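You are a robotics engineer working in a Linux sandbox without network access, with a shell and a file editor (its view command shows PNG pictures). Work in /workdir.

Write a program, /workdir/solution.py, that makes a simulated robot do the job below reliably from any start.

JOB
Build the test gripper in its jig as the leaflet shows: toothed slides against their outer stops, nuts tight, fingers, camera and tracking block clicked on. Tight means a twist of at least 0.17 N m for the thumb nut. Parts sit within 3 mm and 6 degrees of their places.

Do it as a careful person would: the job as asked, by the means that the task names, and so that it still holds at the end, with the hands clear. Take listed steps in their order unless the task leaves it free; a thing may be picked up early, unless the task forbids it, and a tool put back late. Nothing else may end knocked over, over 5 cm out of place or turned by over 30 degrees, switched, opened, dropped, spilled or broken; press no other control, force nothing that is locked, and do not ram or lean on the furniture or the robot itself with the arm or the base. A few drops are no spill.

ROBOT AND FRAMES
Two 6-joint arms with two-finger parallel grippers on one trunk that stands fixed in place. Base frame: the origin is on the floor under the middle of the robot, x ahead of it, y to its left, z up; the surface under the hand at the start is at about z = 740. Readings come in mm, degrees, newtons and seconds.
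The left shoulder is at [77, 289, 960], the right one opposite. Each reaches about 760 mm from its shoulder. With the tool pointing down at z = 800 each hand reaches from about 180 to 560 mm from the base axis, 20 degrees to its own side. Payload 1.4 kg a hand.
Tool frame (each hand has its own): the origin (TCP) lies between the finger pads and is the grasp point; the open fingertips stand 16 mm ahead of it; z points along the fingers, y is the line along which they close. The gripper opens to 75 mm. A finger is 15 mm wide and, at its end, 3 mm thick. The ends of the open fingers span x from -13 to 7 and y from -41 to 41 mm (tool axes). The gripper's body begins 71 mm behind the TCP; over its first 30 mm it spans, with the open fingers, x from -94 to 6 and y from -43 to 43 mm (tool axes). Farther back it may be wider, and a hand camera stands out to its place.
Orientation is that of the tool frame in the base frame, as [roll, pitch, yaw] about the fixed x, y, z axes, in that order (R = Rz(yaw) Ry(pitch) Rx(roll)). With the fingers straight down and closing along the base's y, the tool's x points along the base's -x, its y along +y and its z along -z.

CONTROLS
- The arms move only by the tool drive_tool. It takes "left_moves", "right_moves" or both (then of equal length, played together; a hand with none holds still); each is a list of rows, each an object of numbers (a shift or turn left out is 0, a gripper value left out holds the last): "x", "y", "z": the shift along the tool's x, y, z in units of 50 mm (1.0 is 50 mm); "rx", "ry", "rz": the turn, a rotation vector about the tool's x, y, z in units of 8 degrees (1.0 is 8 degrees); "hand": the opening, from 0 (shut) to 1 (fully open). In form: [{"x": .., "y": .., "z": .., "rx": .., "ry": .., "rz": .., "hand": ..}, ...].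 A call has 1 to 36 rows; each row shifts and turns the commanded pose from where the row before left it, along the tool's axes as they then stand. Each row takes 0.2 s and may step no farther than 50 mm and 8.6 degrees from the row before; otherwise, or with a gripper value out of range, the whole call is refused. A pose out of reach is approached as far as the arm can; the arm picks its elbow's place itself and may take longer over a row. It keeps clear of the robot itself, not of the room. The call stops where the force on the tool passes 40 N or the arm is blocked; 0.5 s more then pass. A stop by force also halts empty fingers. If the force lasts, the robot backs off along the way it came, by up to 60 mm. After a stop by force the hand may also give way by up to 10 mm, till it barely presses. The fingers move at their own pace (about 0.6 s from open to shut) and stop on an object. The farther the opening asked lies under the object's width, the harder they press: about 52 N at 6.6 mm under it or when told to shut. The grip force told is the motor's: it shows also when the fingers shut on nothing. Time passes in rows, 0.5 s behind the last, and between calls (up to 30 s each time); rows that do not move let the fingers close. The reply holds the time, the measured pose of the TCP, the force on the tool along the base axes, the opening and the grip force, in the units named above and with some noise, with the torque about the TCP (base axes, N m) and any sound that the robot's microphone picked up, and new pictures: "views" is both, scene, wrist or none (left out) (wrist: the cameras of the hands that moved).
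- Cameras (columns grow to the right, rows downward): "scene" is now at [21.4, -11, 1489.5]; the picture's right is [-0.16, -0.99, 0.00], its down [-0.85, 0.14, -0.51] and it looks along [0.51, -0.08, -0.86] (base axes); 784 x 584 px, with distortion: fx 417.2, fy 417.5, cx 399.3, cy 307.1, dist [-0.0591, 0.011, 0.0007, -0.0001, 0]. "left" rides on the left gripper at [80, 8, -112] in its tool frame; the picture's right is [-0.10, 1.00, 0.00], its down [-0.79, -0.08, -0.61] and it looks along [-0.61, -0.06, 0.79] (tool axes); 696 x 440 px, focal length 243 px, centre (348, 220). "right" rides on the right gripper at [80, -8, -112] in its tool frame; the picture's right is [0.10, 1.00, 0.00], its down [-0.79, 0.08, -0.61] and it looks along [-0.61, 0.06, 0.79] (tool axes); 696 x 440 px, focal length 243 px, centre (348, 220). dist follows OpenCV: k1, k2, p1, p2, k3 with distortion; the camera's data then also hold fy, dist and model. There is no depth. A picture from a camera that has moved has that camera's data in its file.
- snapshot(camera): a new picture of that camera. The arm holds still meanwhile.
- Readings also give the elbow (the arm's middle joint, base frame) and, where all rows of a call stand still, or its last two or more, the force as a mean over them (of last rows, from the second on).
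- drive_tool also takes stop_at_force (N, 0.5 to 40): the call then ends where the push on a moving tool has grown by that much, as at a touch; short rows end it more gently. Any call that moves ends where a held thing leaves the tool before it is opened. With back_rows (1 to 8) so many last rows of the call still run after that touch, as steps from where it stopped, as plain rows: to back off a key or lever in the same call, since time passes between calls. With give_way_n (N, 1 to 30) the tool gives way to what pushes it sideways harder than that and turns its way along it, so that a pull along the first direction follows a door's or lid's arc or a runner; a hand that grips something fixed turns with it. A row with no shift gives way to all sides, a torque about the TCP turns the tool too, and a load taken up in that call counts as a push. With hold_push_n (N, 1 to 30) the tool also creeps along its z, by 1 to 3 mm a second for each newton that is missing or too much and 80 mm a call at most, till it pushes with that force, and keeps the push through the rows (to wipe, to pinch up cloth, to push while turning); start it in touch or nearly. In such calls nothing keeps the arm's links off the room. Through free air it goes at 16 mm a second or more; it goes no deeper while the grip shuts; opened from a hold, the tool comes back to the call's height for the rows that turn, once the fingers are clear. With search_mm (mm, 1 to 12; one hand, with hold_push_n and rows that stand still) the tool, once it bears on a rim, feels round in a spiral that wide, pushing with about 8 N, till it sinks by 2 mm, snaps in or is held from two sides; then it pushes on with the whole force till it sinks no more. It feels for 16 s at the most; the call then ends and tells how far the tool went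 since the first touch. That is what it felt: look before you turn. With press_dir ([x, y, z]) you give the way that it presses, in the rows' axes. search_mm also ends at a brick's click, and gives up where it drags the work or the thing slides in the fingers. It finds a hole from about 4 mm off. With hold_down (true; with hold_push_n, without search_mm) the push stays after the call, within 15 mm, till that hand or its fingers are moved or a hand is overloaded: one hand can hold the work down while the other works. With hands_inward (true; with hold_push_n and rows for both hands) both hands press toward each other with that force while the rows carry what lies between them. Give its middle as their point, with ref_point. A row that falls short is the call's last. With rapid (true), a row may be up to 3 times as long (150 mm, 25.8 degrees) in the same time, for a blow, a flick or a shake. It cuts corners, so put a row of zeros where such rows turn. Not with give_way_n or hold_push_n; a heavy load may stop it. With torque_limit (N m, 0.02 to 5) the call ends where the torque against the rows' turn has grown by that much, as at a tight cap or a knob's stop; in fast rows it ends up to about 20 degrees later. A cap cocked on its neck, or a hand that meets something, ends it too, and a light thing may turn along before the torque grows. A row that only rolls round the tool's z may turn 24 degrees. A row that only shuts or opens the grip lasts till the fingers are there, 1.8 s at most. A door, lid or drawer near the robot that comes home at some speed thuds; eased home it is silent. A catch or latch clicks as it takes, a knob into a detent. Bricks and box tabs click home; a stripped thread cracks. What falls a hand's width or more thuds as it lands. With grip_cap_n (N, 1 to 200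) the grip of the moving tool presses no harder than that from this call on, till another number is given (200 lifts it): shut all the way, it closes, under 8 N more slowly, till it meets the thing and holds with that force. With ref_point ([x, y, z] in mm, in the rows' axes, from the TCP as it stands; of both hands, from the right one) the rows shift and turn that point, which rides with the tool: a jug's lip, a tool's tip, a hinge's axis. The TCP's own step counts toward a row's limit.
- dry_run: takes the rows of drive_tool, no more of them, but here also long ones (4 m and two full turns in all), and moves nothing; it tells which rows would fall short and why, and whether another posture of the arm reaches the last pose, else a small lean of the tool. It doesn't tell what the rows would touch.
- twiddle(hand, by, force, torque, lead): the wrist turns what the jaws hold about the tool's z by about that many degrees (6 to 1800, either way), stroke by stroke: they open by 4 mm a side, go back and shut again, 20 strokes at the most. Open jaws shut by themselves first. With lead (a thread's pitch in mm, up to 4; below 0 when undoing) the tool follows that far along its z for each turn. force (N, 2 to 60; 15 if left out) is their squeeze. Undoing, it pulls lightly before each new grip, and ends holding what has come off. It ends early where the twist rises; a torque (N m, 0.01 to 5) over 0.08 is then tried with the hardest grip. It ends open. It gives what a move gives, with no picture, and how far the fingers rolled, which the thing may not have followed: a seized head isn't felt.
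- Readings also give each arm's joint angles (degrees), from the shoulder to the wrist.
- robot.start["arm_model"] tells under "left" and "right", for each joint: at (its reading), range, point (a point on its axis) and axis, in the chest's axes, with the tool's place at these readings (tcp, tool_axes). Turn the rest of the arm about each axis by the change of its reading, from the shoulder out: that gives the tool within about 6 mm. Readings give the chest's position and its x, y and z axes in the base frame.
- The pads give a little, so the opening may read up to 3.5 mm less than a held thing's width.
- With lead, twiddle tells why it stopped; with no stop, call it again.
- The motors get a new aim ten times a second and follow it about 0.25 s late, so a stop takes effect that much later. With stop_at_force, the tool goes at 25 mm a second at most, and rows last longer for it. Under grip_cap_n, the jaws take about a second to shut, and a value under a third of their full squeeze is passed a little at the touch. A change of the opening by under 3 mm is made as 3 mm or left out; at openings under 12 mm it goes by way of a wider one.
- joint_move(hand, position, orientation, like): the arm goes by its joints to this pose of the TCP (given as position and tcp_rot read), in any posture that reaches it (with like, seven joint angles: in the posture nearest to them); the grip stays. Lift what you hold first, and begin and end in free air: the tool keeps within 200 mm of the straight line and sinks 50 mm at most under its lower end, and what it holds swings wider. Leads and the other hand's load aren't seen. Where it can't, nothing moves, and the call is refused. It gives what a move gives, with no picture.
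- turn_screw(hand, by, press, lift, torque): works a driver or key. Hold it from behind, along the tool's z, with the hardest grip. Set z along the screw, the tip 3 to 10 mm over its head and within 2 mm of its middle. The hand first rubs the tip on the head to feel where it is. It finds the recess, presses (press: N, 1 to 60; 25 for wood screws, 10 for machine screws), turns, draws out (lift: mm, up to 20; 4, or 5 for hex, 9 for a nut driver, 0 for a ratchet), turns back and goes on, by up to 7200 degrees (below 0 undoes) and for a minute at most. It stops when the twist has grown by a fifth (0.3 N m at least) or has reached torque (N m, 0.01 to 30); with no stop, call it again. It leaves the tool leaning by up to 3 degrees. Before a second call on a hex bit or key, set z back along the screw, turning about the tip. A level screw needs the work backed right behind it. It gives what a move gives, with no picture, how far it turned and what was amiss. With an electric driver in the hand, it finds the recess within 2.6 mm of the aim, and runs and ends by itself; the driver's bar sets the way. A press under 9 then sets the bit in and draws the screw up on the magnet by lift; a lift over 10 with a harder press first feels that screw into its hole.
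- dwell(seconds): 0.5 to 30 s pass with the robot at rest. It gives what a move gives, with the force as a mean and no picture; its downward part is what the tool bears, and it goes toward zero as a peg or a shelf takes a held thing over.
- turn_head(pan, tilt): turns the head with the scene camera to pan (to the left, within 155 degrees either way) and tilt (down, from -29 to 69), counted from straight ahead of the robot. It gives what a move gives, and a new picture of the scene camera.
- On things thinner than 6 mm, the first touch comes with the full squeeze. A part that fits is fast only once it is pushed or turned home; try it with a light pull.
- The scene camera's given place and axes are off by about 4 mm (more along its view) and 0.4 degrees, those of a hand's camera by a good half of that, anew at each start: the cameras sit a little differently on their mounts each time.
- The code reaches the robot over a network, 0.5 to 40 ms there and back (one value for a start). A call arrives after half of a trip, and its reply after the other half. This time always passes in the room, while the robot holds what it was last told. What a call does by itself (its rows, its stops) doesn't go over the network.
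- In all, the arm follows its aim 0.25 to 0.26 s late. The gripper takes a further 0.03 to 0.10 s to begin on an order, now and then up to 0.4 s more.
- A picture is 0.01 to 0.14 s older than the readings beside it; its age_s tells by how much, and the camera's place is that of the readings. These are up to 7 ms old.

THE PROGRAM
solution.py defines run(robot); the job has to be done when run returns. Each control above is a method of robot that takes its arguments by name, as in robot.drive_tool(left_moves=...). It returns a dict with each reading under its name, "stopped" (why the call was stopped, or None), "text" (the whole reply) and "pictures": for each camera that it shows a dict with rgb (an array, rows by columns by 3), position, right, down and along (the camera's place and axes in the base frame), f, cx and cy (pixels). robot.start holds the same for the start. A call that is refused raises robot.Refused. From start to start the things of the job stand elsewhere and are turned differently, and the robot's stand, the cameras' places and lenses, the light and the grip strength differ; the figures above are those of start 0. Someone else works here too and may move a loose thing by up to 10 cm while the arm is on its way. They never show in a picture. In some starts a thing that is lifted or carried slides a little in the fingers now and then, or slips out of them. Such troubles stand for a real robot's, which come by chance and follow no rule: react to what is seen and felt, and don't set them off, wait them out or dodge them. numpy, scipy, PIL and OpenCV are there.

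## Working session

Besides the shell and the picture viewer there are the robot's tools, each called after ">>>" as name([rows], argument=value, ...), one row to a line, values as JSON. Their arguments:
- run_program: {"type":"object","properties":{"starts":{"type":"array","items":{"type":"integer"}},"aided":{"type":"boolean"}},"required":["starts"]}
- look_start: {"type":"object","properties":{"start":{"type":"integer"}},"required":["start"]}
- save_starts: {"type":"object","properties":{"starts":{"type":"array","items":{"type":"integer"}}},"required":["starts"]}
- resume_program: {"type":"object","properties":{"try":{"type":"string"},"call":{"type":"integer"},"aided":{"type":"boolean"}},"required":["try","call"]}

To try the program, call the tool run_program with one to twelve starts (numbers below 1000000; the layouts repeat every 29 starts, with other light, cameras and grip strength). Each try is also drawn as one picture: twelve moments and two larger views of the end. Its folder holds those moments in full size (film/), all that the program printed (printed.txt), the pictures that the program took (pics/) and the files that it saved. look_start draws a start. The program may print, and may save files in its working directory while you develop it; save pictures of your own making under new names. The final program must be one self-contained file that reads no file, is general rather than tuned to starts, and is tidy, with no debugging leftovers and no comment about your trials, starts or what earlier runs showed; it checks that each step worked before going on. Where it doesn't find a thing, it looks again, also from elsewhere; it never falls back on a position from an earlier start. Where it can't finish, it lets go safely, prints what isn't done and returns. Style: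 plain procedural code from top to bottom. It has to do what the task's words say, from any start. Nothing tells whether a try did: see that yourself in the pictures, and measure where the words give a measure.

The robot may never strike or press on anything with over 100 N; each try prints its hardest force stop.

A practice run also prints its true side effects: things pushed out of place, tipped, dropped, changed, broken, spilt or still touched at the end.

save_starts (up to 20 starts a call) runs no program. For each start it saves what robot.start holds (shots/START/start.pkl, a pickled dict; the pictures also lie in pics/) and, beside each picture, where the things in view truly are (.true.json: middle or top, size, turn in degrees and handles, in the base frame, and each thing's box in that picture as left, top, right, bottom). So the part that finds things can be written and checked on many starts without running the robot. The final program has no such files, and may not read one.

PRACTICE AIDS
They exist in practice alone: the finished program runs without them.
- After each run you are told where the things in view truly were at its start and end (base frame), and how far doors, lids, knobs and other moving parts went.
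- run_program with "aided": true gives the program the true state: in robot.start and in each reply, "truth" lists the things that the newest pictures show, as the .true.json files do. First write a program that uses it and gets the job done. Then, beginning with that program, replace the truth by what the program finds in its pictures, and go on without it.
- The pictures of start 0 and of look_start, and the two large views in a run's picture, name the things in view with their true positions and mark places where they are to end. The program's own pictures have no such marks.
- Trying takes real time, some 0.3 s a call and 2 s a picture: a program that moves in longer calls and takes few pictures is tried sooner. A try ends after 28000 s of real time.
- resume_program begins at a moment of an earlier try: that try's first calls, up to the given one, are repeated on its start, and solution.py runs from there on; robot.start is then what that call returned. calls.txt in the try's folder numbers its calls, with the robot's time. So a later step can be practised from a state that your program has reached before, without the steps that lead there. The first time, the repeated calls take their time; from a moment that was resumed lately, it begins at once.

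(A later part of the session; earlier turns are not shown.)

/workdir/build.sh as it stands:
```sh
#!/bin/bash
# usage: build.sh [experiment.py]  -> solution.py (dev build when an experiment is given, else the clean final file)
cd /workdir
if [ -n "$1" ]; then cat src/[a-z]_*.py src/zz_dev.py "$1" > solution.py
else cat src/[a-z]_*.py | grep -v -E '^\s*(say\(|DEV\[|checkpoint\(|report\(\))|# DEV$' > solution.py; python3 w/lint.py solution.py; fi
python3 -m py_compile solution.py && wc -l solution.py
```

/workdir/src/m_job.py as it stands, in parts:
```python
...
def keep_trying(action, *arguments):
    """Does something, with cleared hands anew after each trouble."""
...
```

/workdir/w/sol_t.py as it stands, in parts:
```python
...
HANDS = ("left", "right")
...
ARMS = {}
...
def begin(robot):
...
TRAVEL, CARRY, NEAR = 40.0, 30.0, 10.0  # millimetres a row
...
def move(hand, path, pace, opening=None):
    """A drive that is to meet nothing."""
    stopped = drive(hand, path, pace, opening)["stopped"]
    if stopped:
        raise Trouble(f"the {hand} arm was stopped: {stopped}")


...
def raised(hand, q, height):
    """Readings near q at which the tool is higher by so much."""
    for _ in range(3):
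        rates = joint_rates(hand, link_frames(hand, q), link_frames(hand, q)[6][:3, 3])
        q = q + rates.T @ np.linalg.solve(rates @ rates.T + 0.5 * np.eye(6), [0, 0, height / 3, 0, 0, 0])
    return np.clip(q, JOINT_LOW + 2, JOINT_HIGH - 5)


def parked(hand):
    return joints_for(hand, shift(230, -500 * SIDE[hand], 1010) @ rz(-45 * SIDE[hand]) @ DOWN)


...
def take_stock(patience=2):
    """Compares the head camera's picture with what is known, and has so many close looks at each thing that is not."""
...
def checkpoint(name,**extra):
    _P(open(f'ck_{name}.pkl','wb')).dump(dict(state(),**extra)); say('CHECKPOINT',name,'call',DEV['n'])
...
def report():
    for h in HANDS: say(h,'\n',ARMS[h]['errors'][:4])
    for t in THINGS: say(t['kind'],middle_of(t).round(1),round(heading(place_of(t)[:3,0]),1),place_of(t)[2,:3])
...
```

View /workdir/w/a.png

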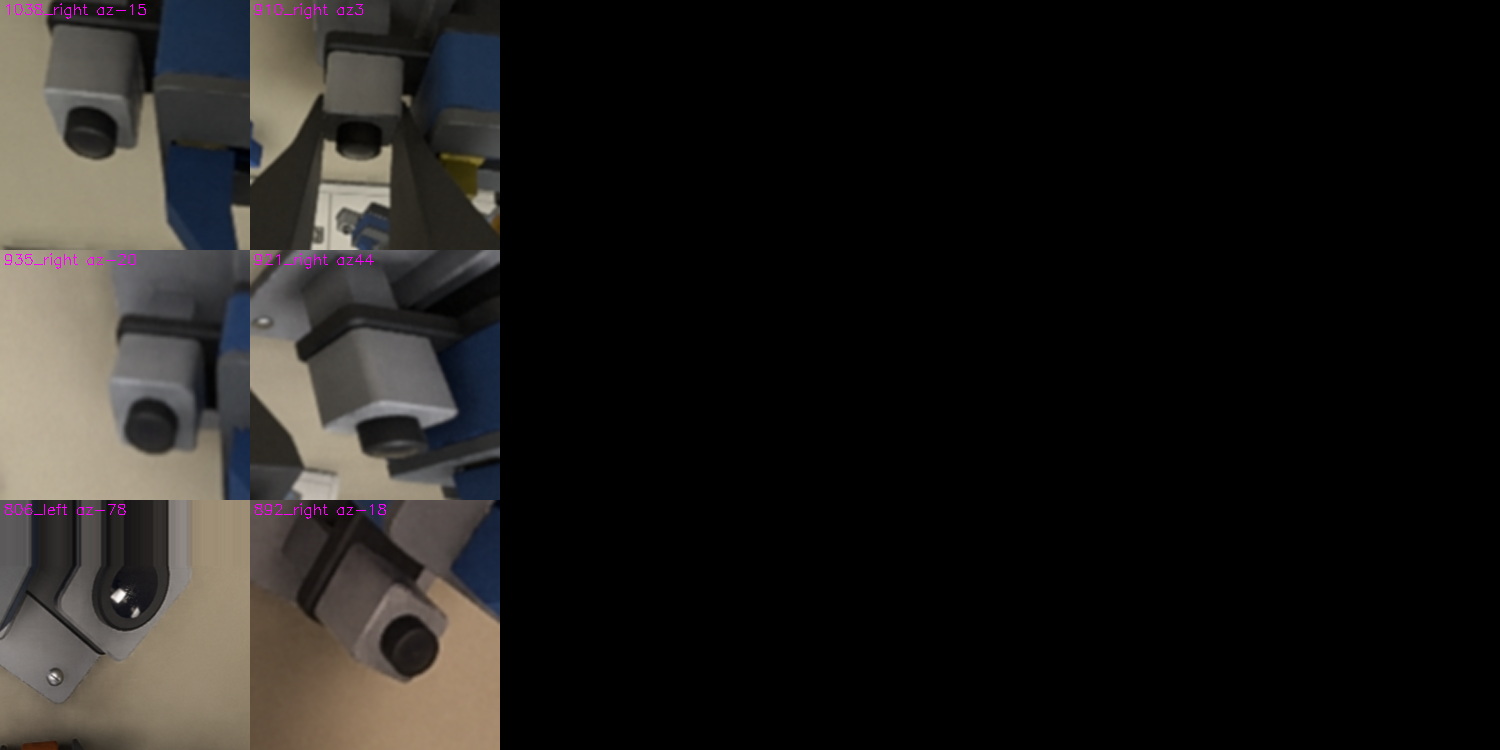

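>>> run_program(starts=[223765,754342,93019,142738,893612,611117,40404,318273,707071,555331,96420,480913])

```text
start 223765: the program ran to its end; ended at 1590 s after 834 calls; force stops 0; side effects: none; picture: runs/082_start223765/film.png
truly, at the start (base frame, mm): servo motor middle [469.0, 337.0, 766.0], turned 31.0 degrees; driver card middle [565.0, -164.0, 762.0], turned -90.0 degrees; guide deck middle [630.0, 304.0, 752.0], turned -179.0 degrees; brass pinion middle [438.0, 280.0, 749.0], turned -162.0 degrees; toothed slide middle [308.0, -115.0, 753.0], turned 87.0 degrees; toothed slide middle [389.0, -154.0, 753.0], turned -72.0 degrees; slotted cover middle [636.0, 80.0, 748.0], turned 60.0 degrees; rubber fingertip middle [327.0, -257.0, 749.0], turned 153.0 degrees; rubber fingertip middle [435.0, -248.0, 749.0], turned 61.0 degrees; thumb nut middle [325.0, 151.0, 748.0], turned 24.0 degrees; gripper finger middle [655.0, -189.0, 748.0], turned -105.0 degrees; thumb nut middle [297.0, -32.0, 748.0], turned 36.0 degrees; gripper finger middle [603.0, -277.0, 751.0], turned 89.0 degrees; wrist camera middle [495.0, -158.0, 752.0], turned 62.0 degrees; tracking block middle [439.0, 457.0, 752.0], turned -127.0 degrees; gripper housing middle [495.0, 30.0, 779.0], turned -90.0 degrees
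truly, at the end (base frame, mm): guide deck middle [494.0, 30.0, 786.0], turned 90.0 degrees; brass pinion middle [495.0, 30.0, 800.0], turned 176.0 degrees; toothed slide middle [503.0, 47.0, 804.0], turned 90.0 degrees; toothed slide middle [486.0, 14.0, 804.0], turned -90.0 degrees; slotted cover middle [494.0, 30.0, 807.0], turned 90.0 degrees; rubber fingertip middle [494.0, 1.0, 853.0], turned -90.0 degrees; rubber fingertip middle [495.0, 59.0, 853.0], turned 90.0 degrees; thumb nut middle [533.0, 30.0, 812.0], turned -147.0 degrees; gripper finger middle [494.0, -5.0, 832.0], turned -90.0 degrees; thumb nut middle [457.0, 30.0, 812.0], turned -35.0 degrees; gripper finger middle [495.0, 66.0, 832.0], turned 90.0 degrees; wrist camera middle [494.0, -40.0, 789.0], turned -90.0 degrees; tracking block middle [495.0, 100.0, 786.0], turned -91.0 degrees; tennis ball middle [547.0, 480.0, 777.0], turned -121.0 degrees; small grey dish middle [547.0, 480.0, 750.0], turned -121.0 degrees
The servo is in place.
The driver card is in place.
The guide deck is in place.
The pinion is in place.
The left slide is in place.
The right slide is in place.
The cover is in place.
The far thumb nut is in place.
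The near thumb nut is in place.
The tracking block is in place.
The wrist camera is in place.
The left finger is in place.
The right finger is in place.
The left fingertip is in place.
The right fingertip is in place.
The gripper is built.

start 754342: the program ran to its end; ended at 1789 s after 918 calls; force stops 0; side effects: none; picture: runs/082_start754342/film.png
truly, at the start (base frame, mm): servo motor middle [673.0, 206.0, 766.0], turned 153.0 degrees; driver card middle [565.0, -264.0, 762.0], turned -90.0 degrees; guide deck middle [447.0, 136.0, 752.0], turned -19.0 degrees; brass pinion middle [329.0, 74.0, 749.0], turned -110.0 degrees; toothed slide middle [332.0, -98.0, 753.0], turned -77.0 degrees; toothed slide middle [475.0, -406.0, 753.0], turned 31.0 degrees; slotted cover middle [638.0, 34.0, 748.0], turned 106.0 degrees; rubber fingertip middle [368.0, -422.0, 749.0], turned 57.0 degrees; rubber fingertip middle [596.0, -182.0, 749.0], turned 55.0 degrees; thumb nut middle [408.0, -28.0, 748.0], turned 146.0 degrees; gripper finger middle [629.0, -330.0, 748.0], turned 159.0 degrees; thumb nut middle [508.0, -207.0, 748.0], turned 127.0 degrees; gripper finger middle [509.0, -484.0, 748.0], turned -166.0 degrees; wrist camera middle [464.0, -294.0, 752.0], turned -67.0 degrees; tracking block middle [523.0, 254.0, 752.0], turned 180.0 degrees; tennis ball middle [372.0, 352.0, 777.0], turned -50.0 degrees
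truly, at the end (base frame, mm): guide deck middle [494.0, -71.0, 786.0], turned -90.0 degrees; brass pinion middle [495.0, -71.0, 800.0], turned -91.0 degrees; toothed slide middle [502.0, -54.0, 804.0], turned 90.0 degrees; slotted cover middle [494.0, -71.0, 807.0], turned 90.0 degrees; rubber fingertip middle [495.0, -42.0, 853.0], turned 90.0 degrees; rubber fingertip middle [494.0, -100.0, 853.0], turned 89.0 degrees; thumb nut middle [533.0, -71.0, 812.0], turned 93.0 degrees; gripper finger middle [494.0, -107.0, 832.0], turned -91.0 degrees; thumb nut middle [457.0, -71.0, 812.0], turned -69.0 degrees; gripper finger middle [494.0, -35.0, 832.0], turned 90.0 degrees; wrist camera middle [495.0, -141.0, 789.0], turned -90.0 degrees; tracking block middle [495.0, -1.0, 786.0], turned -90.0 degrees; tennis ball middle [372.0, 352.0, 777.0], turned -50.0 degrees; small grey dish middle [372.0, 352.0, 750.0], turned -50.0 degrees
The servo is in place.
The driver card is in place.
The guide deck is in place.
The pinion is in place.
The left slide is in place.
The right slide is in place.
The cover is in place.
The far thumb nut is in place.
The near thumb nut is in place.
The tracking block is in place.
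The wrist camera is in place.
The left finger is in place.
The right finger is in place.
The left fingertip is in place.
The right fingertip is in place.
The gripper is built.

start 93019: the program ran to its end; ended at 1556 s after 805 calls; force stops 0; side effects: none; picture: runs/082_start93019/film.png
truly, at the start (base frame, mm): servo motor middle [377.0, 167.0, 766.0], turned -166.0 degrees; driver card middle [565.0, -314.0, 762.0], turned -90.0 degrees; guide deck middle [423.0, 61.0, 752.0], turned -54.0 degrees; brass pinion middle [375.0, 288.0, 749.0], turned 159.0 degrees; toothed slide middle [379.0, -272.0, 753.0], turned 130.0 degrees; toothed slide middle [452.0, -287.0, 753.0], turned -81.0 degrees; slotted cover middle [730.0, 87.0, 748.0], turned 63.0 degrees; rubber fingertip middle [632.0, -289.0, 749.0], turned 160.0 degrees; rubber fingertip middle [630.0, -379.0, 749.0], turned -101.0 degrees; thumb nut middle [298.0, -93.0, 748.0], turned -134.0 degrees; gripper finger middle [546.0, -347.0, 753.0], turned -81.0 degrees; thumb nut middle [384.0, -152.0, 748.0], turned -82.0 degrees; gripper finger middle [505.0, -530.0, 748.0], turned 180.0 degrees; wrist camera middle [463.0, -466.0, 752.0], turned 128.0 degrees; tracking block middle [603.0, 139.0, 752.0], turned 113.0 degrees; tennis ball middle [506.0, 328.0, 777.0], turned -101.0 degrees
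truly, at the end (base frame, mm): guide deck middle [495.0, -121.0, 786.0], turned -91.0 degrees; brass pinion middle [495.0, -121.0, 800.0], turned 90.0 degrees; toothed slide middle [503.0, -104.0, 804.0], turned 90.0 degrees; slotted cover middle [495.0, -121.0, 807.0], turned 90.0 degrees; rubber fingertip middle [494.0, -150.0, 853.0], turned -91.0 degrees; rubber fingertip middle [495.0, -92.0, 853.0], turned -91.0 degrees; thumb nut middle [533.0, -121.0, 812.0], turned -45.0 degrees; gripper finger middle [494.0, -157.0, 832.0], turned -91.0 degrees; thumb nut middle [457.0, -120.0, 812.0], turned -130.0 degrees; gripper finger middle [495.0, -85.0, 832.0], turned 89.0 degrees; wrist camera middle [494.0, -190.0, 789.0], turned -91.0 degrees; tracking block middle [495.0, -50.0, 786.0], turned -91.0 degrees; tennis ball middle [506.0, 328.0, 777.0], turned -101.0 degrees; small grey dish middle [506.0, 328.0, 750.0], turned -101.0 degrees
Trouble: the servo is not seen in its seat.
The servo is in place.
The driver card is in place.
The guide deck is in place.
The pinion is in place.
The left slide is in place.
The right slide is in place.
The cover is in place.
The far thumb nut is in place.
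The near thumb nut is in place.
The tracking block is in place.
The wrist camera is in place.
The left finger is in place.
The right finger is in place.
The left fingertip is in place.
The right fingertip is in place.
The gripper is built.

start 142738: the program ran to its end; ended at 1592 s after 825 calls; force stops 0; side effects: none; picture: runs/082_start142738/film.png
truly, at the start (base frame, mm): servo motor middle [341.0, -209.0, 766.0], turned 135.0 degrees; driver card middle [615.0, -264.0, 762.0], turned -90.0 degrees; guide deck middle [688.0, 214.0, 752.0], turned -138.0 degrees; brass pinion middle [502.0, 133.0, 749.0], turned -148.0 degrees; toothed slide middle [422.0, -191.0, 753.0], turned 32.0 degrees; toothed slide middle [359.0, -365.0, 753.0], turned -116.0 degrees; slotted cover middle [396.0, 163.0, 748.0], turned 18.0 degrees; rubber fingertip middle [346.0, -150.0, 749.0], turned -43.0 degrees; rubber fingertip middle [670.0, -91.0, 749.0], turned -125.0 degrees; thumb nut middle [460.0, -68.0, 748.0], turned -145.0 degrees; gripper finger middle [545.0, -303.0, 748.0], turned -102.0 degrees; thumb nut middle [387.0, -92.0, 748.0], turned 98.0 degrees; gripper finger middle [538.0, -441.0, 748.0], turned 98.0 degrees; wrist camera middle [475.0, -410.0, 752.0], turned 175.0 degrees; tracking block middle [491.0, 211.0, 752.0], turned 39.0 degrees; tennis ball middle [389.0, 310.0, 777.0], turned -92.0 degrees
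truly, at the end (base frame, mm): guide deck middle [545.0, -71.0, 786.0], turned -90.0 degrees; brass pinion middle [545.0, -71.0, 800.0], turned -180.0 degrees; toothed slide middle [553.0, -53.0, 804.0], turned 90.0 degrees; slotted cover middle [545.0, -70.0, 807.0], turned -90.0 degrees; rubber fingertip middle [545.0, -41.0, 853.0], turned 90.0 degrees; rubber fingertip middle [545.0, -100.0, 853.0], turned -91.0 degrees; thumb nut middle [583.0, -71.0, 812.0], turned -156.0 degrees; gripper finger middle [545.0, -107.0, 832.0], turned -91.0 degrees; thumb nut middle [507.0, -71.0, 812.0], turned 90.0 degrees; gripper finger middle [545.0, -34.0, 832.0], turned 90.0 degrees; wrist camera middle [545.0, -141.0, 789.0], turned -90.0 degrees; tracking block middle [545.0, -1.0, 786.0], turned -91.0 degrees; tennis ball middle [389.0, 310.0, 777.0], turned -92.0 degrees; small grey dish middle [389.0, 310.0, 750.0], turned -92.0 degrees
The servo is in place.
The driver card is in place.
The guide deck is in place.
The pinion is in place.
The left slide is in place.
The right slide is in place.
The cover is in place.
The far thumb nut is in place.
The near thumb nut is in place.
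The tracking block is in place.
The wrist camera is in place.
The left finger is in place.
The right finger is in place.
The left fingertip is in place.
The right fingertip is in place.
The gripper is built.

start 893612: the program ran to its end; ended at 1765 s after 895 calls; force stops 0; side effects: none; picture: runs/082_start893612/film.png
truly, at the start (base frame, mm): servo motor middle [397.0, 122.0, 766.0], turned 85.0 degrees; driver card middle [565.0, -114.0, 762.0], turned -90.0 degrees; guide deck middle [413.0, 247.0, 752.0], turned -102.0 degrees; brass pinion middle [306.0, 351.0, 749.0], turned -136.0 degrees; toothed slide middle [397.0, -82.0, 753.0], turned -166.0 degrees; toothed slide middle [338.0, -234.0, 753.0], turned -70.0 degrees; slotted cover middle [621.0, 284.0, 748.0], turned -112.0 degrees; rubber fingertip middle [405.0, -8.0, 749.0], turned 139.0 degrees; rubber fingertip middle [678.0, -4.0, 749.0], turned 52.0 degrees; thumb nut middle [325.0, 71.0, 748.0], turned -33.0 degrees; gripper finger middle [612.0, -47.0, 748.0], turned 29.0 degrees; thumb nut middle [360.0, 4.0, 748.0], turned -65.0 degrees; gripper finger middle [497.0, -307.0, 748.0], turned -31.0 degrees; wrist camera middle [315.0, -162.0, 752.0], turned 61.0 degrees; tracking block middle [589.0, 94.0, 752.0], turned -157.0 degrees; tennis ball middle [416.0, 400.0, 777.0], turned -63.0 degrees
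truly, at the end (base frame, mm): guide deck middle [494.0, 79.0, 786.0], turned -90.0 degrees; slotted cover middle [494.0, 79.0, 807.0], turned -90.0 degrees; rubber fingertip middle [495.0, 108.0, 853.0], turned 89.0 degrees; rubber fingertip middle [494.0, 50.0, 853.0], turned -90.0 degrees; thumb nut middle [457.0, 79.0, 812.0], turned -133.0 degrees; gripper finger middle [494.0, 43.0, 832.0], turned -91.0 degrees; thumb nut middle [533.0, 79.0, 812.0], turned -175.0 degrees; gripper finger middle [495.0, 115.0, 832.0], turned 89.0 degrees; wrist camera middle [495.0, 9.0, 789.0], turned -90.0 degrees; tracking block middle [495.0, 149.0, 786.0], turned -90.0 degrees; tennis ball middle [416.0, 400.0, 777.0], turned -63.0 degrees; small grey dish middle [416.0, 400.0, 750.0], turned -63.0 degrees
The servo is in place.
The driver card is in place.
The guide deck is in place.
The pinion is in place.
The left slide is in place.
The right slide is in place.
The cover is in place.
The far thumb nut is in place.
The near thumb nut is in place.
The tracking block is in place.
The wrist camera is in place.
The left finger is in place.
The right finger is in place.
The left fingertip is in place.
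Trouble: the tip is not where it was.
The right fingertip is in place.
The gripper is built.

start 611117: the program ran to its end; ended at 1657 s after 862 calls; force stops 0; side effects: none; picture: runs/082_start611117/film.png
truly, at the start (base frame, mm): servo motor middle [341.0, -209.0, 766.0], turned 135.0 degrees; driver card middle [615.0, -264.0, 762.0], turned -90.0 degrees; guide deck middle [688.0, 214.0, 752.0], turned -138.0 degrees; brass pinion middle [502.0, 133.0, 749.0], turned -148.0 degrees; toothed slide middle [422.0, -191.0, 753.0], turned 32.0 degrees; toothed slide middle [359.0, -365.0, 753.0], turned -116.0 degrees; slotted cover middle [396.0, 163.0, 748.0], turned 18.0 degrees; rubber fingertip middle [346.0, -150.0, 749.0], turned -43.0 degrees; rubber fingertip middle [670.0, -91.0, 749.0], turned -125.0 degrees; thumb nut middle [460.0, -68.0, 748.0], turned -145.0 degrees; gripper finger middle [545.0, -303.0, 748.0], turned -102.0 degrees; thumb nut middle [387.0, -92.0, 748.0], turned 98.0 degrees; gripper finger middle [538.0, -441.0, 748.0], turned 98.0 degrees; wrist camera middle [475.0, -410.0, 752.0], turned 175.0 degrees; tracking block middle [491.0, 211.0, 752.0], turned 39.0 degrees; tennis ball middle [389.0, 310.0, 777.0], turned -92.0 degrees
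truly, at the end (base frame, mm): guide deck middle [544.0, -71.0, 786.0], turned 90.0 degrees; brass pinion middle [545.0, -71.0, 800.0], turned 179.0 degrees; toothed slide middle [553.0, -54.0, 804.0], turned 90.0 degrees; slotted cover middle [544.0, -71.0, 807.0], turned -90.0 degrees; rubber fingertip middle [545.0, -42.0, 853.0], turned 90.0 degrees; rubber fingertip middle [544.0, -100.0, 853.0], turned -91.0 degrees; thumb nut middle [583.0, -71.0, 812.0], turned -164.0 degrees; gripper finger middle [544.0, -107.0, 832.0], turned -91.0 degrees; thumb nut middle [507.0, -71.0, 812.0], turned 90.0 degrees; gripper finger middle [545.0, -35.0, 832.0], turned 90.0 degrees; wrist camera middle [545.0, -141.0, 789.0], turned -90.0 degrees; tracking block middle [545.0, -1.0, 786.0], turned -90.0 degrees; tennis ball middle [389.0, 310.0, 777.0], turned -92.0 degrees; small grey dish middle [389.0, 310.0, 750.0], turned -92.0 degrees
The servo is in place.
The driver card is in place.
Trouble: the deck is not where it was.
The guide deck is in place.
The pinion is in place.
The left slide is in place.
The right slide is in place.
The cover is in place.
The far thumb nut is in place.
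The near thumb nut is in place.
The tracking block is in place.
The wrist camera is in place.
The left finger is in place.
The right finger is in place.
The left fingertip is in place.
The right fingertip is in place.
The gripper is built.

start 40404: the program ran to its end; ended at 1632 s after 832 calls; force stops 0; side effects: none; picture: runs/082_start40404/film.png
truly, at the start (base frame, mm): servo motor middle [410.0, 266.0, 766.0], turned 144.0 degrees; driver card middle [565.0, -114.0, 762.0], turned -90.0 degrees; guide deck middle [614.0, 108.0, 752.0], turned -178.0 degrees; brass pinion middle [301.0, 342.0, 749.0], turned -109.0 degrees; toothed slide middle [316.0, -185.0, 753.0], turned 109.0 degrees; toothed slide middle [480.0, -221.0, 753.0], turned 143.0 degrees; slotted cover middle [566.0, 319.0, 748.0], turned 152.0 degrees; rubber fingertip middle [564.0, -302.0, 749.0], turned -49.0 degrees; rubber fingertip middle [398.0, 120.0, 749.0], turned -105.0 degrees; thumb nut middle [351.0, 216.0, 748.0], turned 121.0 degrees; gripper finger middle [584.0, -193.0, 753.0], turned -138.0 degrees; thumb nut middle [309.0, 21.0, 748.0], turned 144.0 degrees; gripper finger middle [443.0, -293.0, 748.0], turned -127.0 degrees; wrist camera middle [384.0, -175.0, 752.0], turned -144.0 degrees; tracking block middle [471.0, 278.0, 752.0], turned -2.0 degrees; gripper housing middle [495.0, 80.0, 779.0], turned -90.0 degrees
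truly, at the end (base frame, mm): guide deck middle [495.0, 80.0, 786.0], turned 90.0 degrees; brass pinion middle [495.0, 80.0, 800.0], turned -92.0 degrees; toothed slide middle [502.0, 96.0, 804.0], turned 90.0 degrees; toothed slide middle [486.0, 63.0, 804.0], turned -90.0 degrees; slotted cover middle [495.0, 80.0, 807.0], turned 90.0 degrees; rubber fingertip middle [494.0, 51.0, 853.0], turned -90.0 degrees; rubber fingertip middle [495.0, 108.0, 853.0], turned -90.0 degrees; thumb nut middle [533.0, 80.0, 812.0], turned 106.0 degrees; gripper finger middle [494.0, 44.0, 832.0], turned -90.0 degrees; thumb nut middle [457.0, 80.0, 812.0], turned 48.0 degrees; gripper finger middle [494.0, 115.0, 832.0], turned 90.0 degrees; wrist camera middle [495.0, 10.0, 789.0], turned -90.0 degrees; tracking block middle [495.0, 150.0, 786.0], turned -90.0 degrees; tennis ball middle [452.0, 521.0, 777.0], turned -75.0 degrees; small grey dish middle [452.0, 521.0, 750.0], turned -75.0 degrees
The servo is in place.
The driver card is in place.
The guide deck is in place.
The pinion is in place.
The left slide is in place.
The right slide is in place.
The cover is in place.
The far thumb nut is in place.
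The near thumb nut is in place.
The tracking block is in place.
The wrist camera is in place.
The left finger is in place.
The right finger is in place.
The left fingertip is in place.
The right fingertip is in place.
The gripper is built.

start 318273: the program ran to its end; ended at 1791 s after 923 calls; force stops 0; side effects: none; picture: runs/082_start318273/film.png
truly, at the start (base frame, mm): servo motor middle [621.0, 109.0, 766.0], turned -130.0 degrees; driver card middle [515.0, -64.0, 762.0], turned -90.0 degrees; guide deck middle [281.0, 403.0, 752.0], turned 53.0 degrees; brass pinion middle [517.0, 267.0, 749.0], turned -161.0 degrees; toothed slide middle [264.0, 7.0, 753.0], turned 37.0 degrees; toothed slide middle [304.0, -116.0, 753.0], turned -21.0 degrees; slotted cover middle [475.0, 378.0, 748.0], turned 75.0 degrees; rubber fingertip middle [454.0, 283.0, 749.0], turned 131.0 degrees; rubber fingertip middle [369.0, 31.0, 749.0], turned -140.0 degrees; thumb nut middle [338.0, 85.0, 748.0], turned 113.0 degrees; gripper finger middle [417.0, -104.0, 748.0], turned 165.0 degrees; thumb nut middle [354.0, -15.0, 748.0], turned -85.0 degrees; gripper finger middle [547.0, -276.0, 748.0], turned -139.0 degrees; wrist camera middle [392.0, -243.0, 752.0], turned 56.0 degrees; tracking block middle [381.0, 285.0, 752.0], turned 113.0 degrees; gripper housing middle [445.0, 130.0, 779.0], turned -90.0 degrees
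truly, at the end (base frame, mm): guide deck middle [445.0, 130.0, 786.0], turned 89.0 degrees; brass pinion middle [445.0, 130.0, 800.0], turned 178.0 degrees; toothed slide middle [453.0, 147.0, 804.0], turned 89.0 degrees; toothed slide middle [436.0, 114.0, 804.0], turned -91.0 degrees; slotted cover middle [445.0, 130.0, 807.0], turned -91.0 degrees; rubber fingertip middle [444.0, 101.0, 853.0], turned 89.0 degrees; rubber fingertip middle [445.0, 159.0, 853.0], turned -95.0 degrees; thumb nut middle [407.0, 130.0, 812.0], turned 18.0 degrees; gripper finger middle [445.0, 166.0, 832.0], turned 87.0 degrees; thumb nut middle [483.0, 130.0, 812.0], turned -110.0 degrees; gripper finger middle [444.0, 94.0, 832.0], turned -91.0 degrees; wrist camera middle [444.0, 60.0, 789.0], turned -91.0 degrees; tracking block middle [446.0, 200.0, 786.0], turned -92.0 degrees; tennis ball middle [523.0, 558.0, 777.0], turned -63.0 degrees; small grey dish middle [523.0, 558.0, 750.0], turned -63.0 degrees
The servo is in place.
The driver card is in place.
The guide deck is in place.
The pinion is in place.
Trouble: the jaws did not close on the slide as planned.
The left slide is in place.
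The right slide is in place.
The cover is in place.
The far thumb nut is in place.
The near thumb nut is in place.
The tracking block is in place.
The wrist camera is in place.
Trouble: the finger is not where it was.
The left finger is in place.
The right finger is in place.
The left fingertip is in place.
The right fingertip is in place.
The gripper is built.

start 707071: the program ran to its end; ended at 1534 s after 807 calls; force stops 0; side effects: none; picture: runs/082_start707071/film.png
truly, at the start (base frame, mm): servo motor middle [358.0, 255.0, 766.0], turned -113.0 degrees; driver card middle [565.0, -214.0, 762.0], turned -90.0 degrees; guide deck middle [479.0, 158.0, 752.0], turned -114.0 degrees; brass pinion middle [309.0, 147.0, 749.0], turned 60.0 degrees; toothed slide middle [344.0, -92.0, 753.0], turned 154.0 degrees; toothed slide middle [329.0, -285.0, 753.0], turned 107.0 degrees; slotted cover middle [647.0, 173.0, 748.0], turned -84.0 degrees; rubber fingertip middle [411.0, -300.0, 749.0], turned -95.0 degrees; rubber fingertip middle [376.0, -206.0, 749.0], turned -152.0 degrees; thumb nut middle [397.0, 2.0, 748.0], turned -166.0 degrees; gripper finger middle [543.0, -251.0, 753.0], turned 135.0 degrees; thumb nut middle [301.0, 67.0, 748.0], turned -38.0 degrees; gripper finger middle [659.0, -356.0, 748.0], turned -80.0 degrees; wrist camera middle [447.0, -353.0, 752.0], turned -64.0 degrees; tracking block middle [618.0, 262.0, 752.0], turned 154.0 degrees; gripper housing middle [495.0, -20.0, 779.0], turned -90.0 degrees
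truly, at the end (base frame, mm): guide deck middle [494.0, -20.0, 786.0], turned -90.0 degrees; brass pinion middle [494.0, -20.0, 800.0], turned 1.0 degrees; toothed slide middle [502.0, -2.0, 804.0], turned 90.0 degrees; slotted cover middle [494.0, -20.0, 807.0], turned -90.0 degrees; rubber fingertip middle [494.0, -49.0, 853.0], turned -90.0 degrees; rubber fingertip middle [494.0, 10.0, 853.0], turned -90.0 degrees; thumb nut middle [533.0, -20.0, 812.0], turned 72.0 degrees; gripper finger middle [494.0, 17.0, 832.0], turned 90.0 degrees; thumb nut middle [457.0, -20.0, 812.0], turned 87.0 degrees; gripper finger middle [494.0, -56.0, 832.0], turned -90.0 degrees; wrist camera middle [495.0, -90.0, 789.0], turned -90.0 degrees; tracking block middle [495.0, 50.0, 786.0], turned -91.0 degrees; tennis ball middle [462.0, 400.0, 777.0], turned -83.0 degrees; small grey dish middle [462.0, 400.0, 750.0], turned -83.0 degrees
The servo is in place.
The driver card is in place.
The guide deck is in place.
The pinion is in place.
The left slide is in place.
The right slide is in place.
The cover is in place.
The far thumb nut is in place.
The near thumb nut is in place.
The tracking block is in place.
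The wrist camera is in place.
The left finger is in place.
The right finger is in place.
The left fingertip is in place.
The right fingertip is in place.
The gripper is built.

start 555331: the program ran to its end; ended at 1531 s after 789 calls; force stops 0; side effects: none; picture: runs/082_start555331/film.png
truly, at the start (base frame, mm): servo motor middle [332.0, 286.0, 766.0], turned 13.0 degrees; driver card middle [565.0, -114.0, 762.0], turned -90.0 degrees; guide deck middle [551.0, 296.0, 752.0], turned -26.0 degrees; brass pinion middle [398.0, 63.0, 749.0], turned -139.0 degrees; toothed slide middle [300.0, -21.0, 753.0], turned -74.0 degrees; toothed slide middle [459.0, -97.0, 753.0], turned -63.0 degrees; slotted cover middle [624.0, 87.0, 748.0], turned -160.0 degrees; rubber fingertip middle [645.0, -220.0, 749.0], turned -176.0 degrees; rubber fingertip middle [297.0, -271.0, 749.0], turned 131.0 degrees; thumb nut middle [364.0, 128.0, 748.0], turned 131.0 degrees; gripper finger middle [587.0, -207.0, 753.0], turned 27.0 degrees; thumb nut middle [403.0, -50.0, 748.0], turned -7.0 degrees; gripper finger middle [452.0, -291.0, 748.0], turned 25.0 degrees; wrist camera middle [435.0, -224.0, 752.0], turned 100.0 degrees; tracking block middle [558.0, 447.0, 752.0], turned -149.0 degrees; gripper housing middle [495.0, 80.0, 779.0], turned -90.0 degrees
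truly, at the end (base frame, mm): guide deck middle [494.0, 80.0, 786.0], turned -90.0 degrees; brass pinion middle [494.0, 80.0, 800.0], turned -90.0 degrees; toothed slide middle [503.0, 97.0, 804.0], turned 90.0 degrees; toothed slide middle [486.0, 64.0, 804.0], turned -90.0 degrees; slotted cover middle [494.0, 80.0, 807.0], turned -90.0 degrees; rubber fingertip middle [494.0, 52.0, 853.0], turned -90.0 degrees; rubber fingertip middle [495.0, 109.0, 853.0], turned -92.0 degrees; thumb nut middle [533.0, 80.0, 812.0], turned -89.0 degrees; gripper finger middle [494.0, 45.0, 832.0], turned -90.0 degrees; thumb nut middle [457.0, 80.0, 812.0], turned -44.0 degrees; gripper finger middle [495.0, 116.0, 832.0], turned 88.0 degrees; wrist camera middle [495.0, 10.0, 789.0], turned -90.0 degrees; tracking block middle [495.0, 150.0, 786.0], turned -91.0 degrees; tennis ball middle [372.0, 497.0, 777.0], turned -56.0 degrees; small grey dish middle [372.0, 497.0, 750.0], turned -56.0 degrees
The servo is in place.
The driver card is in place.
The guide deck is in place.
The pinion is in place.
The left slide is in place.
The right slide is in place.
The cover is in place.
The far thumb nut is in place.
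The near thumb nut is in place.
The tracking block is in place.
The wrist camera is in place.
The left finger is in place.
The right finger is in place.
The left fingertip is in place.
The right fingertip is in place.
The gripper is built.

start 96420: the program ran to its end; ended at 1528 s after 740 calls; force stops 0; side effects: none; picture: runs/082_start96420/film.png
truly, at the start (base frame, mm): servo motor middle [326.0, 250.0, 766.0], turned 17.0 degrees; driver card middle [565.0, -164.0, 762.0], turned -90.0 degrees; guide deck middle [655.0, -30.0, 752.0], turned 29.0 degrees; brass pinion middle [481.0, 301.0, 749.0], turned 48.0 degrees; toothed slide middle [382.0, -171.0, 753.0], turned 41.0 degrees; toothed slide middle [423.0, -257.0, 753.0], turned -115.0 degrees; slotted cover middle [649.0, 242.0, 748.0], turned 162.0 degrees; rubber fingertip middle [517.0, -98.0, 749.0], turned 119.0 degrees; rubber fingertip middle [667.0, -144.0, 749.0], turned -141.0 degrees; thumb nut middle [404.0, 72.0, 748.0], turned -32.0 degrees; gripper finger middle [617.0, -202.0, 749.0], turned 56.0 degrees; thumb nut middle [291.0, 30.0, 748.0], turned -24.0 degrees; gripper finger middle [601.0, -247.0, 752.0], turned -52.0 degrees; wrist camera middle [456.0, -147.0, 752.0], turned 5.0 degrees; tracking block middle [433.0, 352.0, 752.0], turned -17.0 degrees; gripper housing middle [495.0, 30.0, 779.0], turned -90.0 degrees
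truly, at the end (base frame, mm): guide deck middle [495.0, 30.0, 786.0], turned 90.0 degrees; toothed slide middle [503.0, 47.0, 804.0], turned 90.0 degrees; toothed slide middle [487.0, 13.0, 804.0], turned -91.0 degrees; slotted cover middle [495.0, 30.0, 807.0], turned 90.0 degrees; rubber fingertip middle [517.0, -98.0, 749.0], turned 119.0 degrees; rubber fingertip middle [667.0, -144.0, 749.0], turned -141.0 degrees; thumb nut middle [533.0, 30.0, 812.0], turned 167.0 degrees; gripper finger middle [617.0, -202.0, 749.0], turned 56.0 degrees; thumb nut middle [457.0, 30.0, 812.0], turned -90.0 degrees; gripper finger middle [601.0, -247.0, 752.0], turned -52.0 degrees; wrist camera middle [495.0, -40.0, 789.0], turned -90.0 degrees; tracking block middle [496.0, 100.0, 786.0], turned -90.0 degrees; tennis ball middle [522.0, 473.0, 777.0], turned -66.0 degrees; small grey dish middle [522.0, 473.0, 750.0], turned -66.0 degrees
The servo is in place.
The driver card is in place.
The guide deck is in place.
The pinion is in place.
The left slide is in place.
The right slide is in place.
The cover is in place.
The far thumb nut is in place.
The near thumb nut is in place.
The tracking block is in place.
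The wrist camera is in place.
Trouble: the left finger was not found.
Trouble: the left finger was not found.
Trouble: the left finger was not found.
Trouble: the left finger was not found.
Trouble: the left finger was not found.
Trouble: the left finger was not found.
Trouble: the left finger was not found.
Stopped, as too many tries have failed. Not done: left finger, right finger, left fingertip, right fingertip, the last check of the slides.

start 480913: the program ran to its end; ended at 1640 s after 824 calls; force stops 0; side effects: none; picture: runs/082_start480913/film.png
truly, at the start (base frame, mm): servo motor middle [397.0, 122.0, 766.0], turned 85.0 degrees; driver card middle [565.0, -114.0, 762.0], turned -90.0 degrees; guide deck middle [413.0, 248.0, 752.0], turned -102.0 degrees; brass pinion middle [306.0, 351.0, 749.0], turned -136.0 degrees; toothed slide middle [397.0, -82.0, 753.0], turned -166.0 degrees; toothed slide middle [338.0, -234.0, 753.0], turned -70.0 degrees; slotted cover middle [621.0, 285.0, 748.0], turned -112.0 degrees; rubber fingertip middle [405.0, -8.0, 749.0], turned 139.0 degrees; rubber fingertip middle [678.0, -3.0, 749.0], turned 52.0 degrees; thumb nut middle [325.0, 72.0, 748.0], turned -33.0 degrees; gripper finger middle [612.0, -46.0, 748.0], turned 29.0 degrees; thumb nut middle [360.0, 4.0, 748.0], turned -65.0 degrees; gripper finger middle [497.0, -307.0, 748.0], turned -31.0 degrees; wrist camera middle [315.0, -162.0, 752.0], turned 61.0 degrees; tracking block middle [589.0, 94.0, 752.0], turned -157.0 degrees; tennis ball middle [415.0, 400.0, 777.0], turned -63.0 degrees
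truly, at the end (base frame, mm): guide deck middle [495.0, 80.0, 786.0], turned -90.0 degrees; brass pinion middle [495.0, 80.0, 800.0], turned -89.0 degrees; toothed slide middle [503.0, 98.0, 804.0], turned 90.0 degrees; toothed slide middle [487.0, 63.0, 804.0], turned -90.0 degrees; slotted cover middle [495.0, 80.0, 807.0], turned -90.0 degrees; rubber fingertip middle [494.0, 110.0, 853.0], turned 89.0 degrees; rubber fingertip middle [495.0, 51.0, 853.0], turned -90.0 degrees; thumb nut middle [533.0, 80.0, 812.0], turned 2.0 degrees; gripper finger middle [495.0, 44.0, 832.0], turned -90.0 degrees; thumb nut middle [457.0, 80.0, 812.0], turned 87.0 degrees; gripper finger middle [494.0, 117.0, 832.0], turned 89.0 degrees; wrist camera middle [495.0, 10.0, 789.0], turned -90.0 degrees; tracking block middle [495.0, 150.0, 786.0], turned -90.0 degrees; tennis ball middle [415.0, 400.0, 777.0], turned -63.0 degrees; small grey dish middle [415.0, 400.0, 750.0], turned -63.0 degrees
The servo is in place.
The driver card is in place.
The guide deck is in place.
The pinion is in place.
The left slide is in place.
The right slide is in place.
The cover is in place.
The far thumb nut is in place.
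The near thumb nut is in place.
The tracking block is in place.
The wrist camera is in place.
The left finger is in place.
The right finger is in place.
The left fingertip is in place.
Trouble: the tip is not where it was.
The right fingertip is in place.
The gripper is built.
```

```bash
cd /workdir; sed -n '1,81p;115,200p;223,270p' src/g_find.py
```

```text
# ---------------------------------------------------------------------------
# Finding things: what differs from the table's colour is matched against the parts' shapes
# ---------------------------------------------------------------------------

LYING = [3, 3, 0.3, 0.4, 0.4, 7]  # how well a thing is placed by its outline alone, and what the table leaves open
PROPPED = [3, 3, 4, 7, 7, 7]


def on_level(view, pixels, z):
    """Where the sight lines through pixels meet a level."""
    camera = camera_located(view)[0]
    flat = (np.asarray(pixels, float) - view["centre"]) / view["f"]
    rays = np.concatenate([flat, np.ones(flat.shape[:-1] + (1,))], -1) @ camera[:3, :3].T
    return camera[:3, 3] + rays * (z - camera[2, 3]) / np.minimum(rays[..., 2:], -0.05)


def mask_of(view, shapes, grow=0):
    mask = silhouette(view, seen_from(camera_located(view)[0], shapes))
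    kernel = cv2.getStructuringElement(cv2.MORPH_ELLIPSE, (2 * abs(grow) + 1,) * 2)
    return (cv2.dilate if grow > 0 else cv2.erode)(mask, kernel) > 0


def colours(view):
    """Each pixel's colour as against the table round it; HIDDEN where an arm may be."""
    if "colours" not in view:
        logs = np.log(cv2.GaussianBlur(view["rgb"].astype(np.float32), (0, 0), 0.9) + 4)
        tints = np.dstack([logs[..., 0] - logs[..., 1], logs[..., 2] - logs[..., 1], logs.mean(2)])
        arms = [pair for hand in HANDS for pair in arm_shapes(hand)[bool(held_by(hand)):]
                if hand != view["camera"] or pair[0] is not CAMERA_CASE]
        covered = mask_of(view, arms, 3)
        view["table"] = mask_of(view, [(thing["shape"], thing["pose"]) for thing in things_of("table")], -3)
        bare = view["table"] & ~covered & ~mask_of(view, fixed_shapes())
        tints -= np.median(tints[bare] if bare.sum() > 500 else tints[~covered], axis=0)
        bare = (bare & (np.hypot(tints[..., 0], tints[..., 1]) < 0.06) & (tints[..., 2] > -0.9)).astype(np.float32)
        tints -= cv2.blur(tints * bare[..., None], (81, 81)) / (cv2.blur(bare, (81, 81))[..., None] + 0.02)
        red, blue, light = np.moveaxis(tints, 2, 0)
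        grey = (blue > 0.075) | (light < -1.0) | (light > 0.25)
        if view["camera"] == "scene":
            grey |= np.abs(light - cv2.medianBlur(np.ascontiguousarray(light), 5)) > 0.08
        view["colours"] = np.select([covered, red > np.where(blue < -0.2, 0.36, 0.2), (red < -0.2) & (blue > 0.3),
                                     red < -0.28, blue < -0.2, grey],
                                    [HIDDEN, ORANGE, BLUE, GREEN, YELLOW, GREY], PLAIN).astype(np.uint8)
    return view["colours"]


def fixed_shapes():
    return [(thing["shape"], place_of(thing)) for thing in THINGS if thing["kind"] in ("jig", "housing", "leaflet")]


def having(labels, wanted):
    return np.isin(np.arange(HIDDEN + 1), wanted)[labels]


def unexplained(view):
    """The colours of a picture, with all that known things account for marked as HIDDEN."""
    labels = colours(view).copy()
    for thing in THINGS:
        if thing["kind"] != "table":
            own = having(labels, [GREY] + KINDS[thing["kind"]]["colours"]) | (thing["kind"] == "leaflet")
            labels[own & mask_of(view, [(thing["shape"], place_of(thing))], 3)] = HIDDEN
    return labels


def strays(view):
    """The patches on the table that no known thing accounts for, largest first."""
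    labels = unexplained(view)
    odd = (labels != PLAIN) & (labels != HIDDEN) & view["table"]
    odd = cv2.morphologyEx(odd.astype(np.uint8), cv2.MORPH_OPEN, np.ones((3, 3), np.uint8))
    count, parts, _, middles = cv2.connectedComponentsWithStats(cv2.dilate(odd, np.ones((3, 3), np.uint8)))
    eye, table, patches = camera_located(view)[0], things_of("table")[0], []
    for i in range(1, count):
        pixels = np.argwhere((parts == i) & (odd > 0))
        place = on_level(view, middles[i], TABLE + 10)
        depth = (place - eye[:3, 3]) @ eye[:3, 2]
        area = len(pixels) * (depth / view["f"]) ** 2 * depth / length(place - eye[:3, 3])
        if area > 110 and distance_to(table["shape"], apply(inverse(table["pose"]), [place - 22 * UP]))[0] < -4:
            shares = np.bincount(labels[tuple(pixels.T)], minlength=HIDDEN) / len(pixels)
            patches.append(dict(place=place, area=area, pixels=pixels[:, ::-1], colours=np.flatnonzero(shares > 0.2)))
    return sorted(patches, key=lambda patch: -patch["area"])




def tone_error(view, kind, T):
    """How badly the light and dark spots of a part fit the picture, from 0 to 1; the pose is in the camera's frame."""
    marks = KINDS[kind].get("tones", np.zeros((0, 7)))
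    points, normals = apply(T, marks[:, :3]), marks[:, 3:6] @ T[:3, :3].T
    shown = (dot(normals, unit(points)) < -0.3) & in_picture(view, project(view, points))
    shown &= ~hidden(points + 0.7 * normals, blockers(view) + [(KINDS[kind]["shape"], T)], -0.2)
    tone, normals = marks[shown, 6], normals[shown]
    if not tone.any():
        return 0.1
    light = sample(view["smooth"], project(view, points[shown])).mean(-1)
    weights = np.exp(6 * normals @ normals.T) * tone
    return np.abs(np.clip((light * weights.sum(1) / (weights @ light) - 0.45) / 0.4, 0, 1) - tone).mean()


def showing(kind, T):
    """The pose of what is sure to stand out from the table: of a faint part just its top, to which it is flattened."""
    top = shift(z=apply(T, KINDS[kind]["shape"]["hull"])[:, 2].max())
    return top @ np.diag([1, 1, 0.05 if "faint" in KINDS[kind] else 1, 1]) @ inverse(top) @ T


def outline_matches(view, labels, kind, place, turns, span):
    """Slides a kind's outline over the picture within span of a place, at each turn: a list of (score, pose)."""
    body, back = KINDS[kind]["shape"], inverse(camera_located(view)[0])
    seen = apply(back, place)
    per_mm = view["f"] / seen[2] * length(seen) / seen[2]
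    zoom = min(1.0, 28 / (body["reach"] * per_mm))
    half, slack = int(1.15 * body["reach"] * per_mm * zoom) + 3, int(span * per_mm * zoom) + 1
    worth = np.dstack([having(labels, KINDS[kind]["colours"]), np.float32(-0.8) * (labels == PLAIN)])
    pixel = project(view, seen)
    window = cv2.warpAffine(cv2.blur(worth, (round(1 / zoom),) * 2),
                            np.c_[zoom * np.eye(2), half + slack - zoom * pixel], (2 * (half + slack) + 1,) * 2)
    matches = []
    for turn in turns:
        T = shift(*place[:2] - apply(turn, body["centre"])[:2], TABLE) @ turn
        middle = apply(T, body["centre"])
        small = dict(f=view["f"] * zoom, centre=half + zoom * (view["centre"] - project(view, apply(back, middle))))
        outlines = [silhouette(small, [(body, back @ U)], (2 * half + 1,) * 2) for U in (T, showing(kind, T))]
        _, score, _, at = cv2.minMaxLoc(cv2.matchTemplate(window, np.dstack(outlines).astype(np.float32), cv2.TM_CCORR))
        matches.append((score / zoom ** 2, T, middle, pixel + (np.array(at) - slack) / zoom))
    scores, poses, middles, pixels = (np.array(column) for column in zip(*matches))
    poses[:, :3, 3] += on_level(view, pixels, middles[:, 2:]) - middles
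    return [(scores[i], poses[i]) for i in np.argsort(-scores)]


def fit_guess(view, kind, T, spread):
    """Fits a part that is not yet known to a picture, from a guess of its pose; None if it does not show."""
    guess = dict(shape=KINDS[kind]["shape"], pose=T, parent=None)
    fit = fit_located(view, guess["shape"], (T, located(None)[1]), doubt_about(guess, np.eye(4), spread))
    if fit:
        fit.update(kind=kind, place=camera_located(view)[0] @ fit["pose"])
    return fit


def overlap(view, labels, patch, kind, T):
    """How well a part's outline and a patch cover each other, from 0 to 1."""
    outline, sure = (mask_of(view, [(KINDS[kind]["shape"], U)]) for U in (T, showing(kind, T)))
    own = having(labels, KINDS[kind]["colours"])
    left_out = (own & ~outline)[patch["pixels"][:, 1], patch["pixels"][:, 0]].sum()
    return (own & outline).sum() / max(1, (own & outline | (labels == PLAIN) & sure).sum() + left_out)


def guesses_for(view, labels, patch):
    """The kinds and poses whose outlines fit a patch about equally well."""
    guesses = []
    for kind, data in KINDS.items():
        if "grips" in data and data["colours"][0] in patch["colours"]:
            for rest in resting_poses(kind):
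                turns = rz(np.arange(0, 360 / data["turns"] if abs(rest[2, 2]) > 0.99 else 360, 10.0)) @ rest
                found = outline_matches(view, labels, kind, patch["place"], turns, 8 + 0.3 * np.sqrt(patch["area"]))
                for _ in range(4):
                    guesses += [(score, kind, T) for score, T in found[:1]]
                    found = [(score, T) for score, T in found if gap(T, guesses[-1][2])[1] > 25]
    best = max([score for score, _, _ in guesses], default=0)
    return [(kind, T) for score, kind, T in guesses if score > 0.8 * best > 0]


def enough_of(kind):
    """The share of its edges that a picture has to show of a thing."""
    return 0.35 if "faint" in KINDS[kind] or "glitters" in KINDS[kind] else 0.45


def surplus(kind):
    """How many more parts of a kind are known than the kit has."""
    return len(things_of(kind)) - sum(step["kind"] == kind for step in STEPS)
            fit["merit"] += fit["overlap"] - 1.5 * tone_error(view, kind, fit["pose"])
            fits.append(fit)
    longest = max([fit["length"] for fit in fits], default=0)

    def unlikely(fit):
        may_lie = KINDS[fit["kind"]].get("lies") or fit["kind"] in WORLD["handled"]
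        return (0 if fit["place"][2, 2] > 0.9 else 0.03 if may_lie else 0.35) + 0.3 * (surplus(fit["kind"]) >= 0)

    def rank(fit):
        return fit["merit"] - (fit["met"] - 0.3) * (1 - fit["length"] / longest) / 2 - unlikely(fit)

    best = max(fits, key=rank, default=None)
    if (best and best["overlap"] > 0.6 and best["met"] > enough_of(best["kind"]) + 0.05
            and best["merit"] > 1.08 + 0.8 * unlikely(best)):
        thing = add_part(best, np.multiply(best["spread"], [3, 3, 1, 1, 1, 2]))
        if best["spread"] is LYING:
            thing["pose"] = lying_flat(thing)
        return thing
    return None


def add_part(fit, spread):
    """Adds a fitted part to the known things. The marker of a block that does not stand counts as unread."""
    thing = add_thing(fit["kind"], fit["place"], spread)
    thing["unread"] = fit["kind"] == "block" and fit["place"][2, 2] < 0.9
    return thing


def lying_flat(thing):
    """A part's pose if it lay level on the table, in the way of lying that it is nearest to."""
    T, body = place_of(thing), thing["shape"]
    ups = np.array([rest[2] for rest in resting_poses(thing["kind"])])[:, :3] @ alike(thing["kind"])[:, :3, :3]
    up = max(ups.reshape(-1, 3) @ T[:3, :3].T, key=lambda up: up[2])
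    T = about(apply(T, body["centre"]), turn_onto(up, UP)) @ T
    return shift(z=TABLE - apply(T, body["hull"])[:, 2].min()) @ T


def find_fixture(view, kind, span):
    """Adds a thing that stands on the table roughly square to the robot, where its outline fits best."""
    labels, turns, body = unexplained(view), rz(np.arange(-120, -59, 4.0)), KINDS[kind]["shape"]
    table = things_of("table")[0]
    matches = [outline_matches(view, labels, kind, patch["place"], turns, span)[0]
               for patch in strays(view) if patch["area"] > 2000]
    matches = [(score, T) for score, T in matches
               if distance_to(table["shape"], apply(inverse(table["pose"]) @ T, body["hull"] * [1, 1, 0])).max() < 60]
    if not matches:
        raise Trouble(f"the {kind} was not found")
    place = apply(max(matches, key=lambda match: match[0])[1], body["centre"])
```

```bash
cd /workdir; cat > x/sv.py <<'E'
def run(robot):
    begin(robot)
    for hand in HANDS:
        move(hand, [raised(hand, ARMS[hand]["q"], 40), parked(hand)], TRAVEL)
    keep_trying(survey)
    checkpoint("s0")
    take_stock(5)
    report()
    checkpoint("s1")
E
./build.sh x/sv.py
```

```text
2995 solution.py
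```

>>> run_program(starts=[96420])

```text
start 96420: the program ran to its end; ended at 185 s after 65 calls; force stops 0; side effects: none; picture: runs/083_start96420/film.png
truly, at the start (base frame, mm): servo motor middle [326.0, 250.0, 766.0], turned 17.0 degrees; driver card middle [565.0, -164.0, 762.0], turned -90.0 degrees; guide deck middle [655.0, -30.0, 752.0], turned 29.0 degrees; brass pinion middle [481.0, 301.0, 749.0], turned 48.0 degrees; toothed slide middle [382.0, -171.0, 753.0], turned 41.0 degrees; toothed slide middle [423.0, -257.0, 753.0], turned -115.0 degrees; slotted cover middle [649.0, 242.0, 748.0], turned 162.0 degrees; rubber fingertip middle [517.0, -98.0, 749.0], turned 119.0 degrees; rubber fingertip middle [667.0, -144.0, 749.0], turned -141.0 degrees; thumb nut middle [404.0, 72.0, 748.0], turned -32.0 degrees; gripper finger middle [617.0, -202.0, 749.0], turned 56.0 degrees; thumb nut middle [291.0, 30.0, 748.0], turned -24.0 degrees; gripper finger middle [601.0, -247.0, 752.0], turned -52.0 degrees; wrist camera middle [456.0, -147.0, 752.0], turned 5.0 degrees; tracking block middle [433.0, 352.0, 752.0], turned -17.0 degrees; gripper housing middle [495.0, 30.0, 779.0], turned -90.0 degrees
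truly, at the end (base frame, mm): servo motor middle [326.0, 250.0, 766.0], turned 17.0 degrees; driver card middle [565.0, -164.0, 762.0], turned -90.0 degrees; guide deck middle [655.0, -30.0, 752.0], turned 29.0 degrees; brass pinion middle [481.0, 301.0, 749.0], turned 48.0 degrees; toothed slide middle [382.0, -171.0, 753.0], turned 41.0 degrees; toothed slide middle [423.0, -257.0, 753.0], turned -115.0 degrees; slotted cover middle [649.0, 242.0, 748.0], turned 162.0 degrees; rubber fingertip middle [517.0, -98.0, 749.0], turned 119.0 degrees; rubber fingertip middle [667.0, -144.0, 749.0], turned -141.0 degrees; thumb nut middle [404.0, 72.0, 748.0], turned -32.0 degrees; gripper finger middle [617.0, -202.0, 749.0], turned 56.0 degrees; thumb nut middle [291.0, 30.0, 748.0], turned -24.0 degrees; gripper finger middle [601.0, -247.0, 752.0], turned -52.0 degrees; wrist camera middle [456.0, -147.0, 752.0], turned 5.0 degrees; tracking block middle [433.0, 352.0, 752.0], turned -17.0 degrees; tennis ball middle [522.0, 473.0, 777.0], turned -66.0 degrees
```

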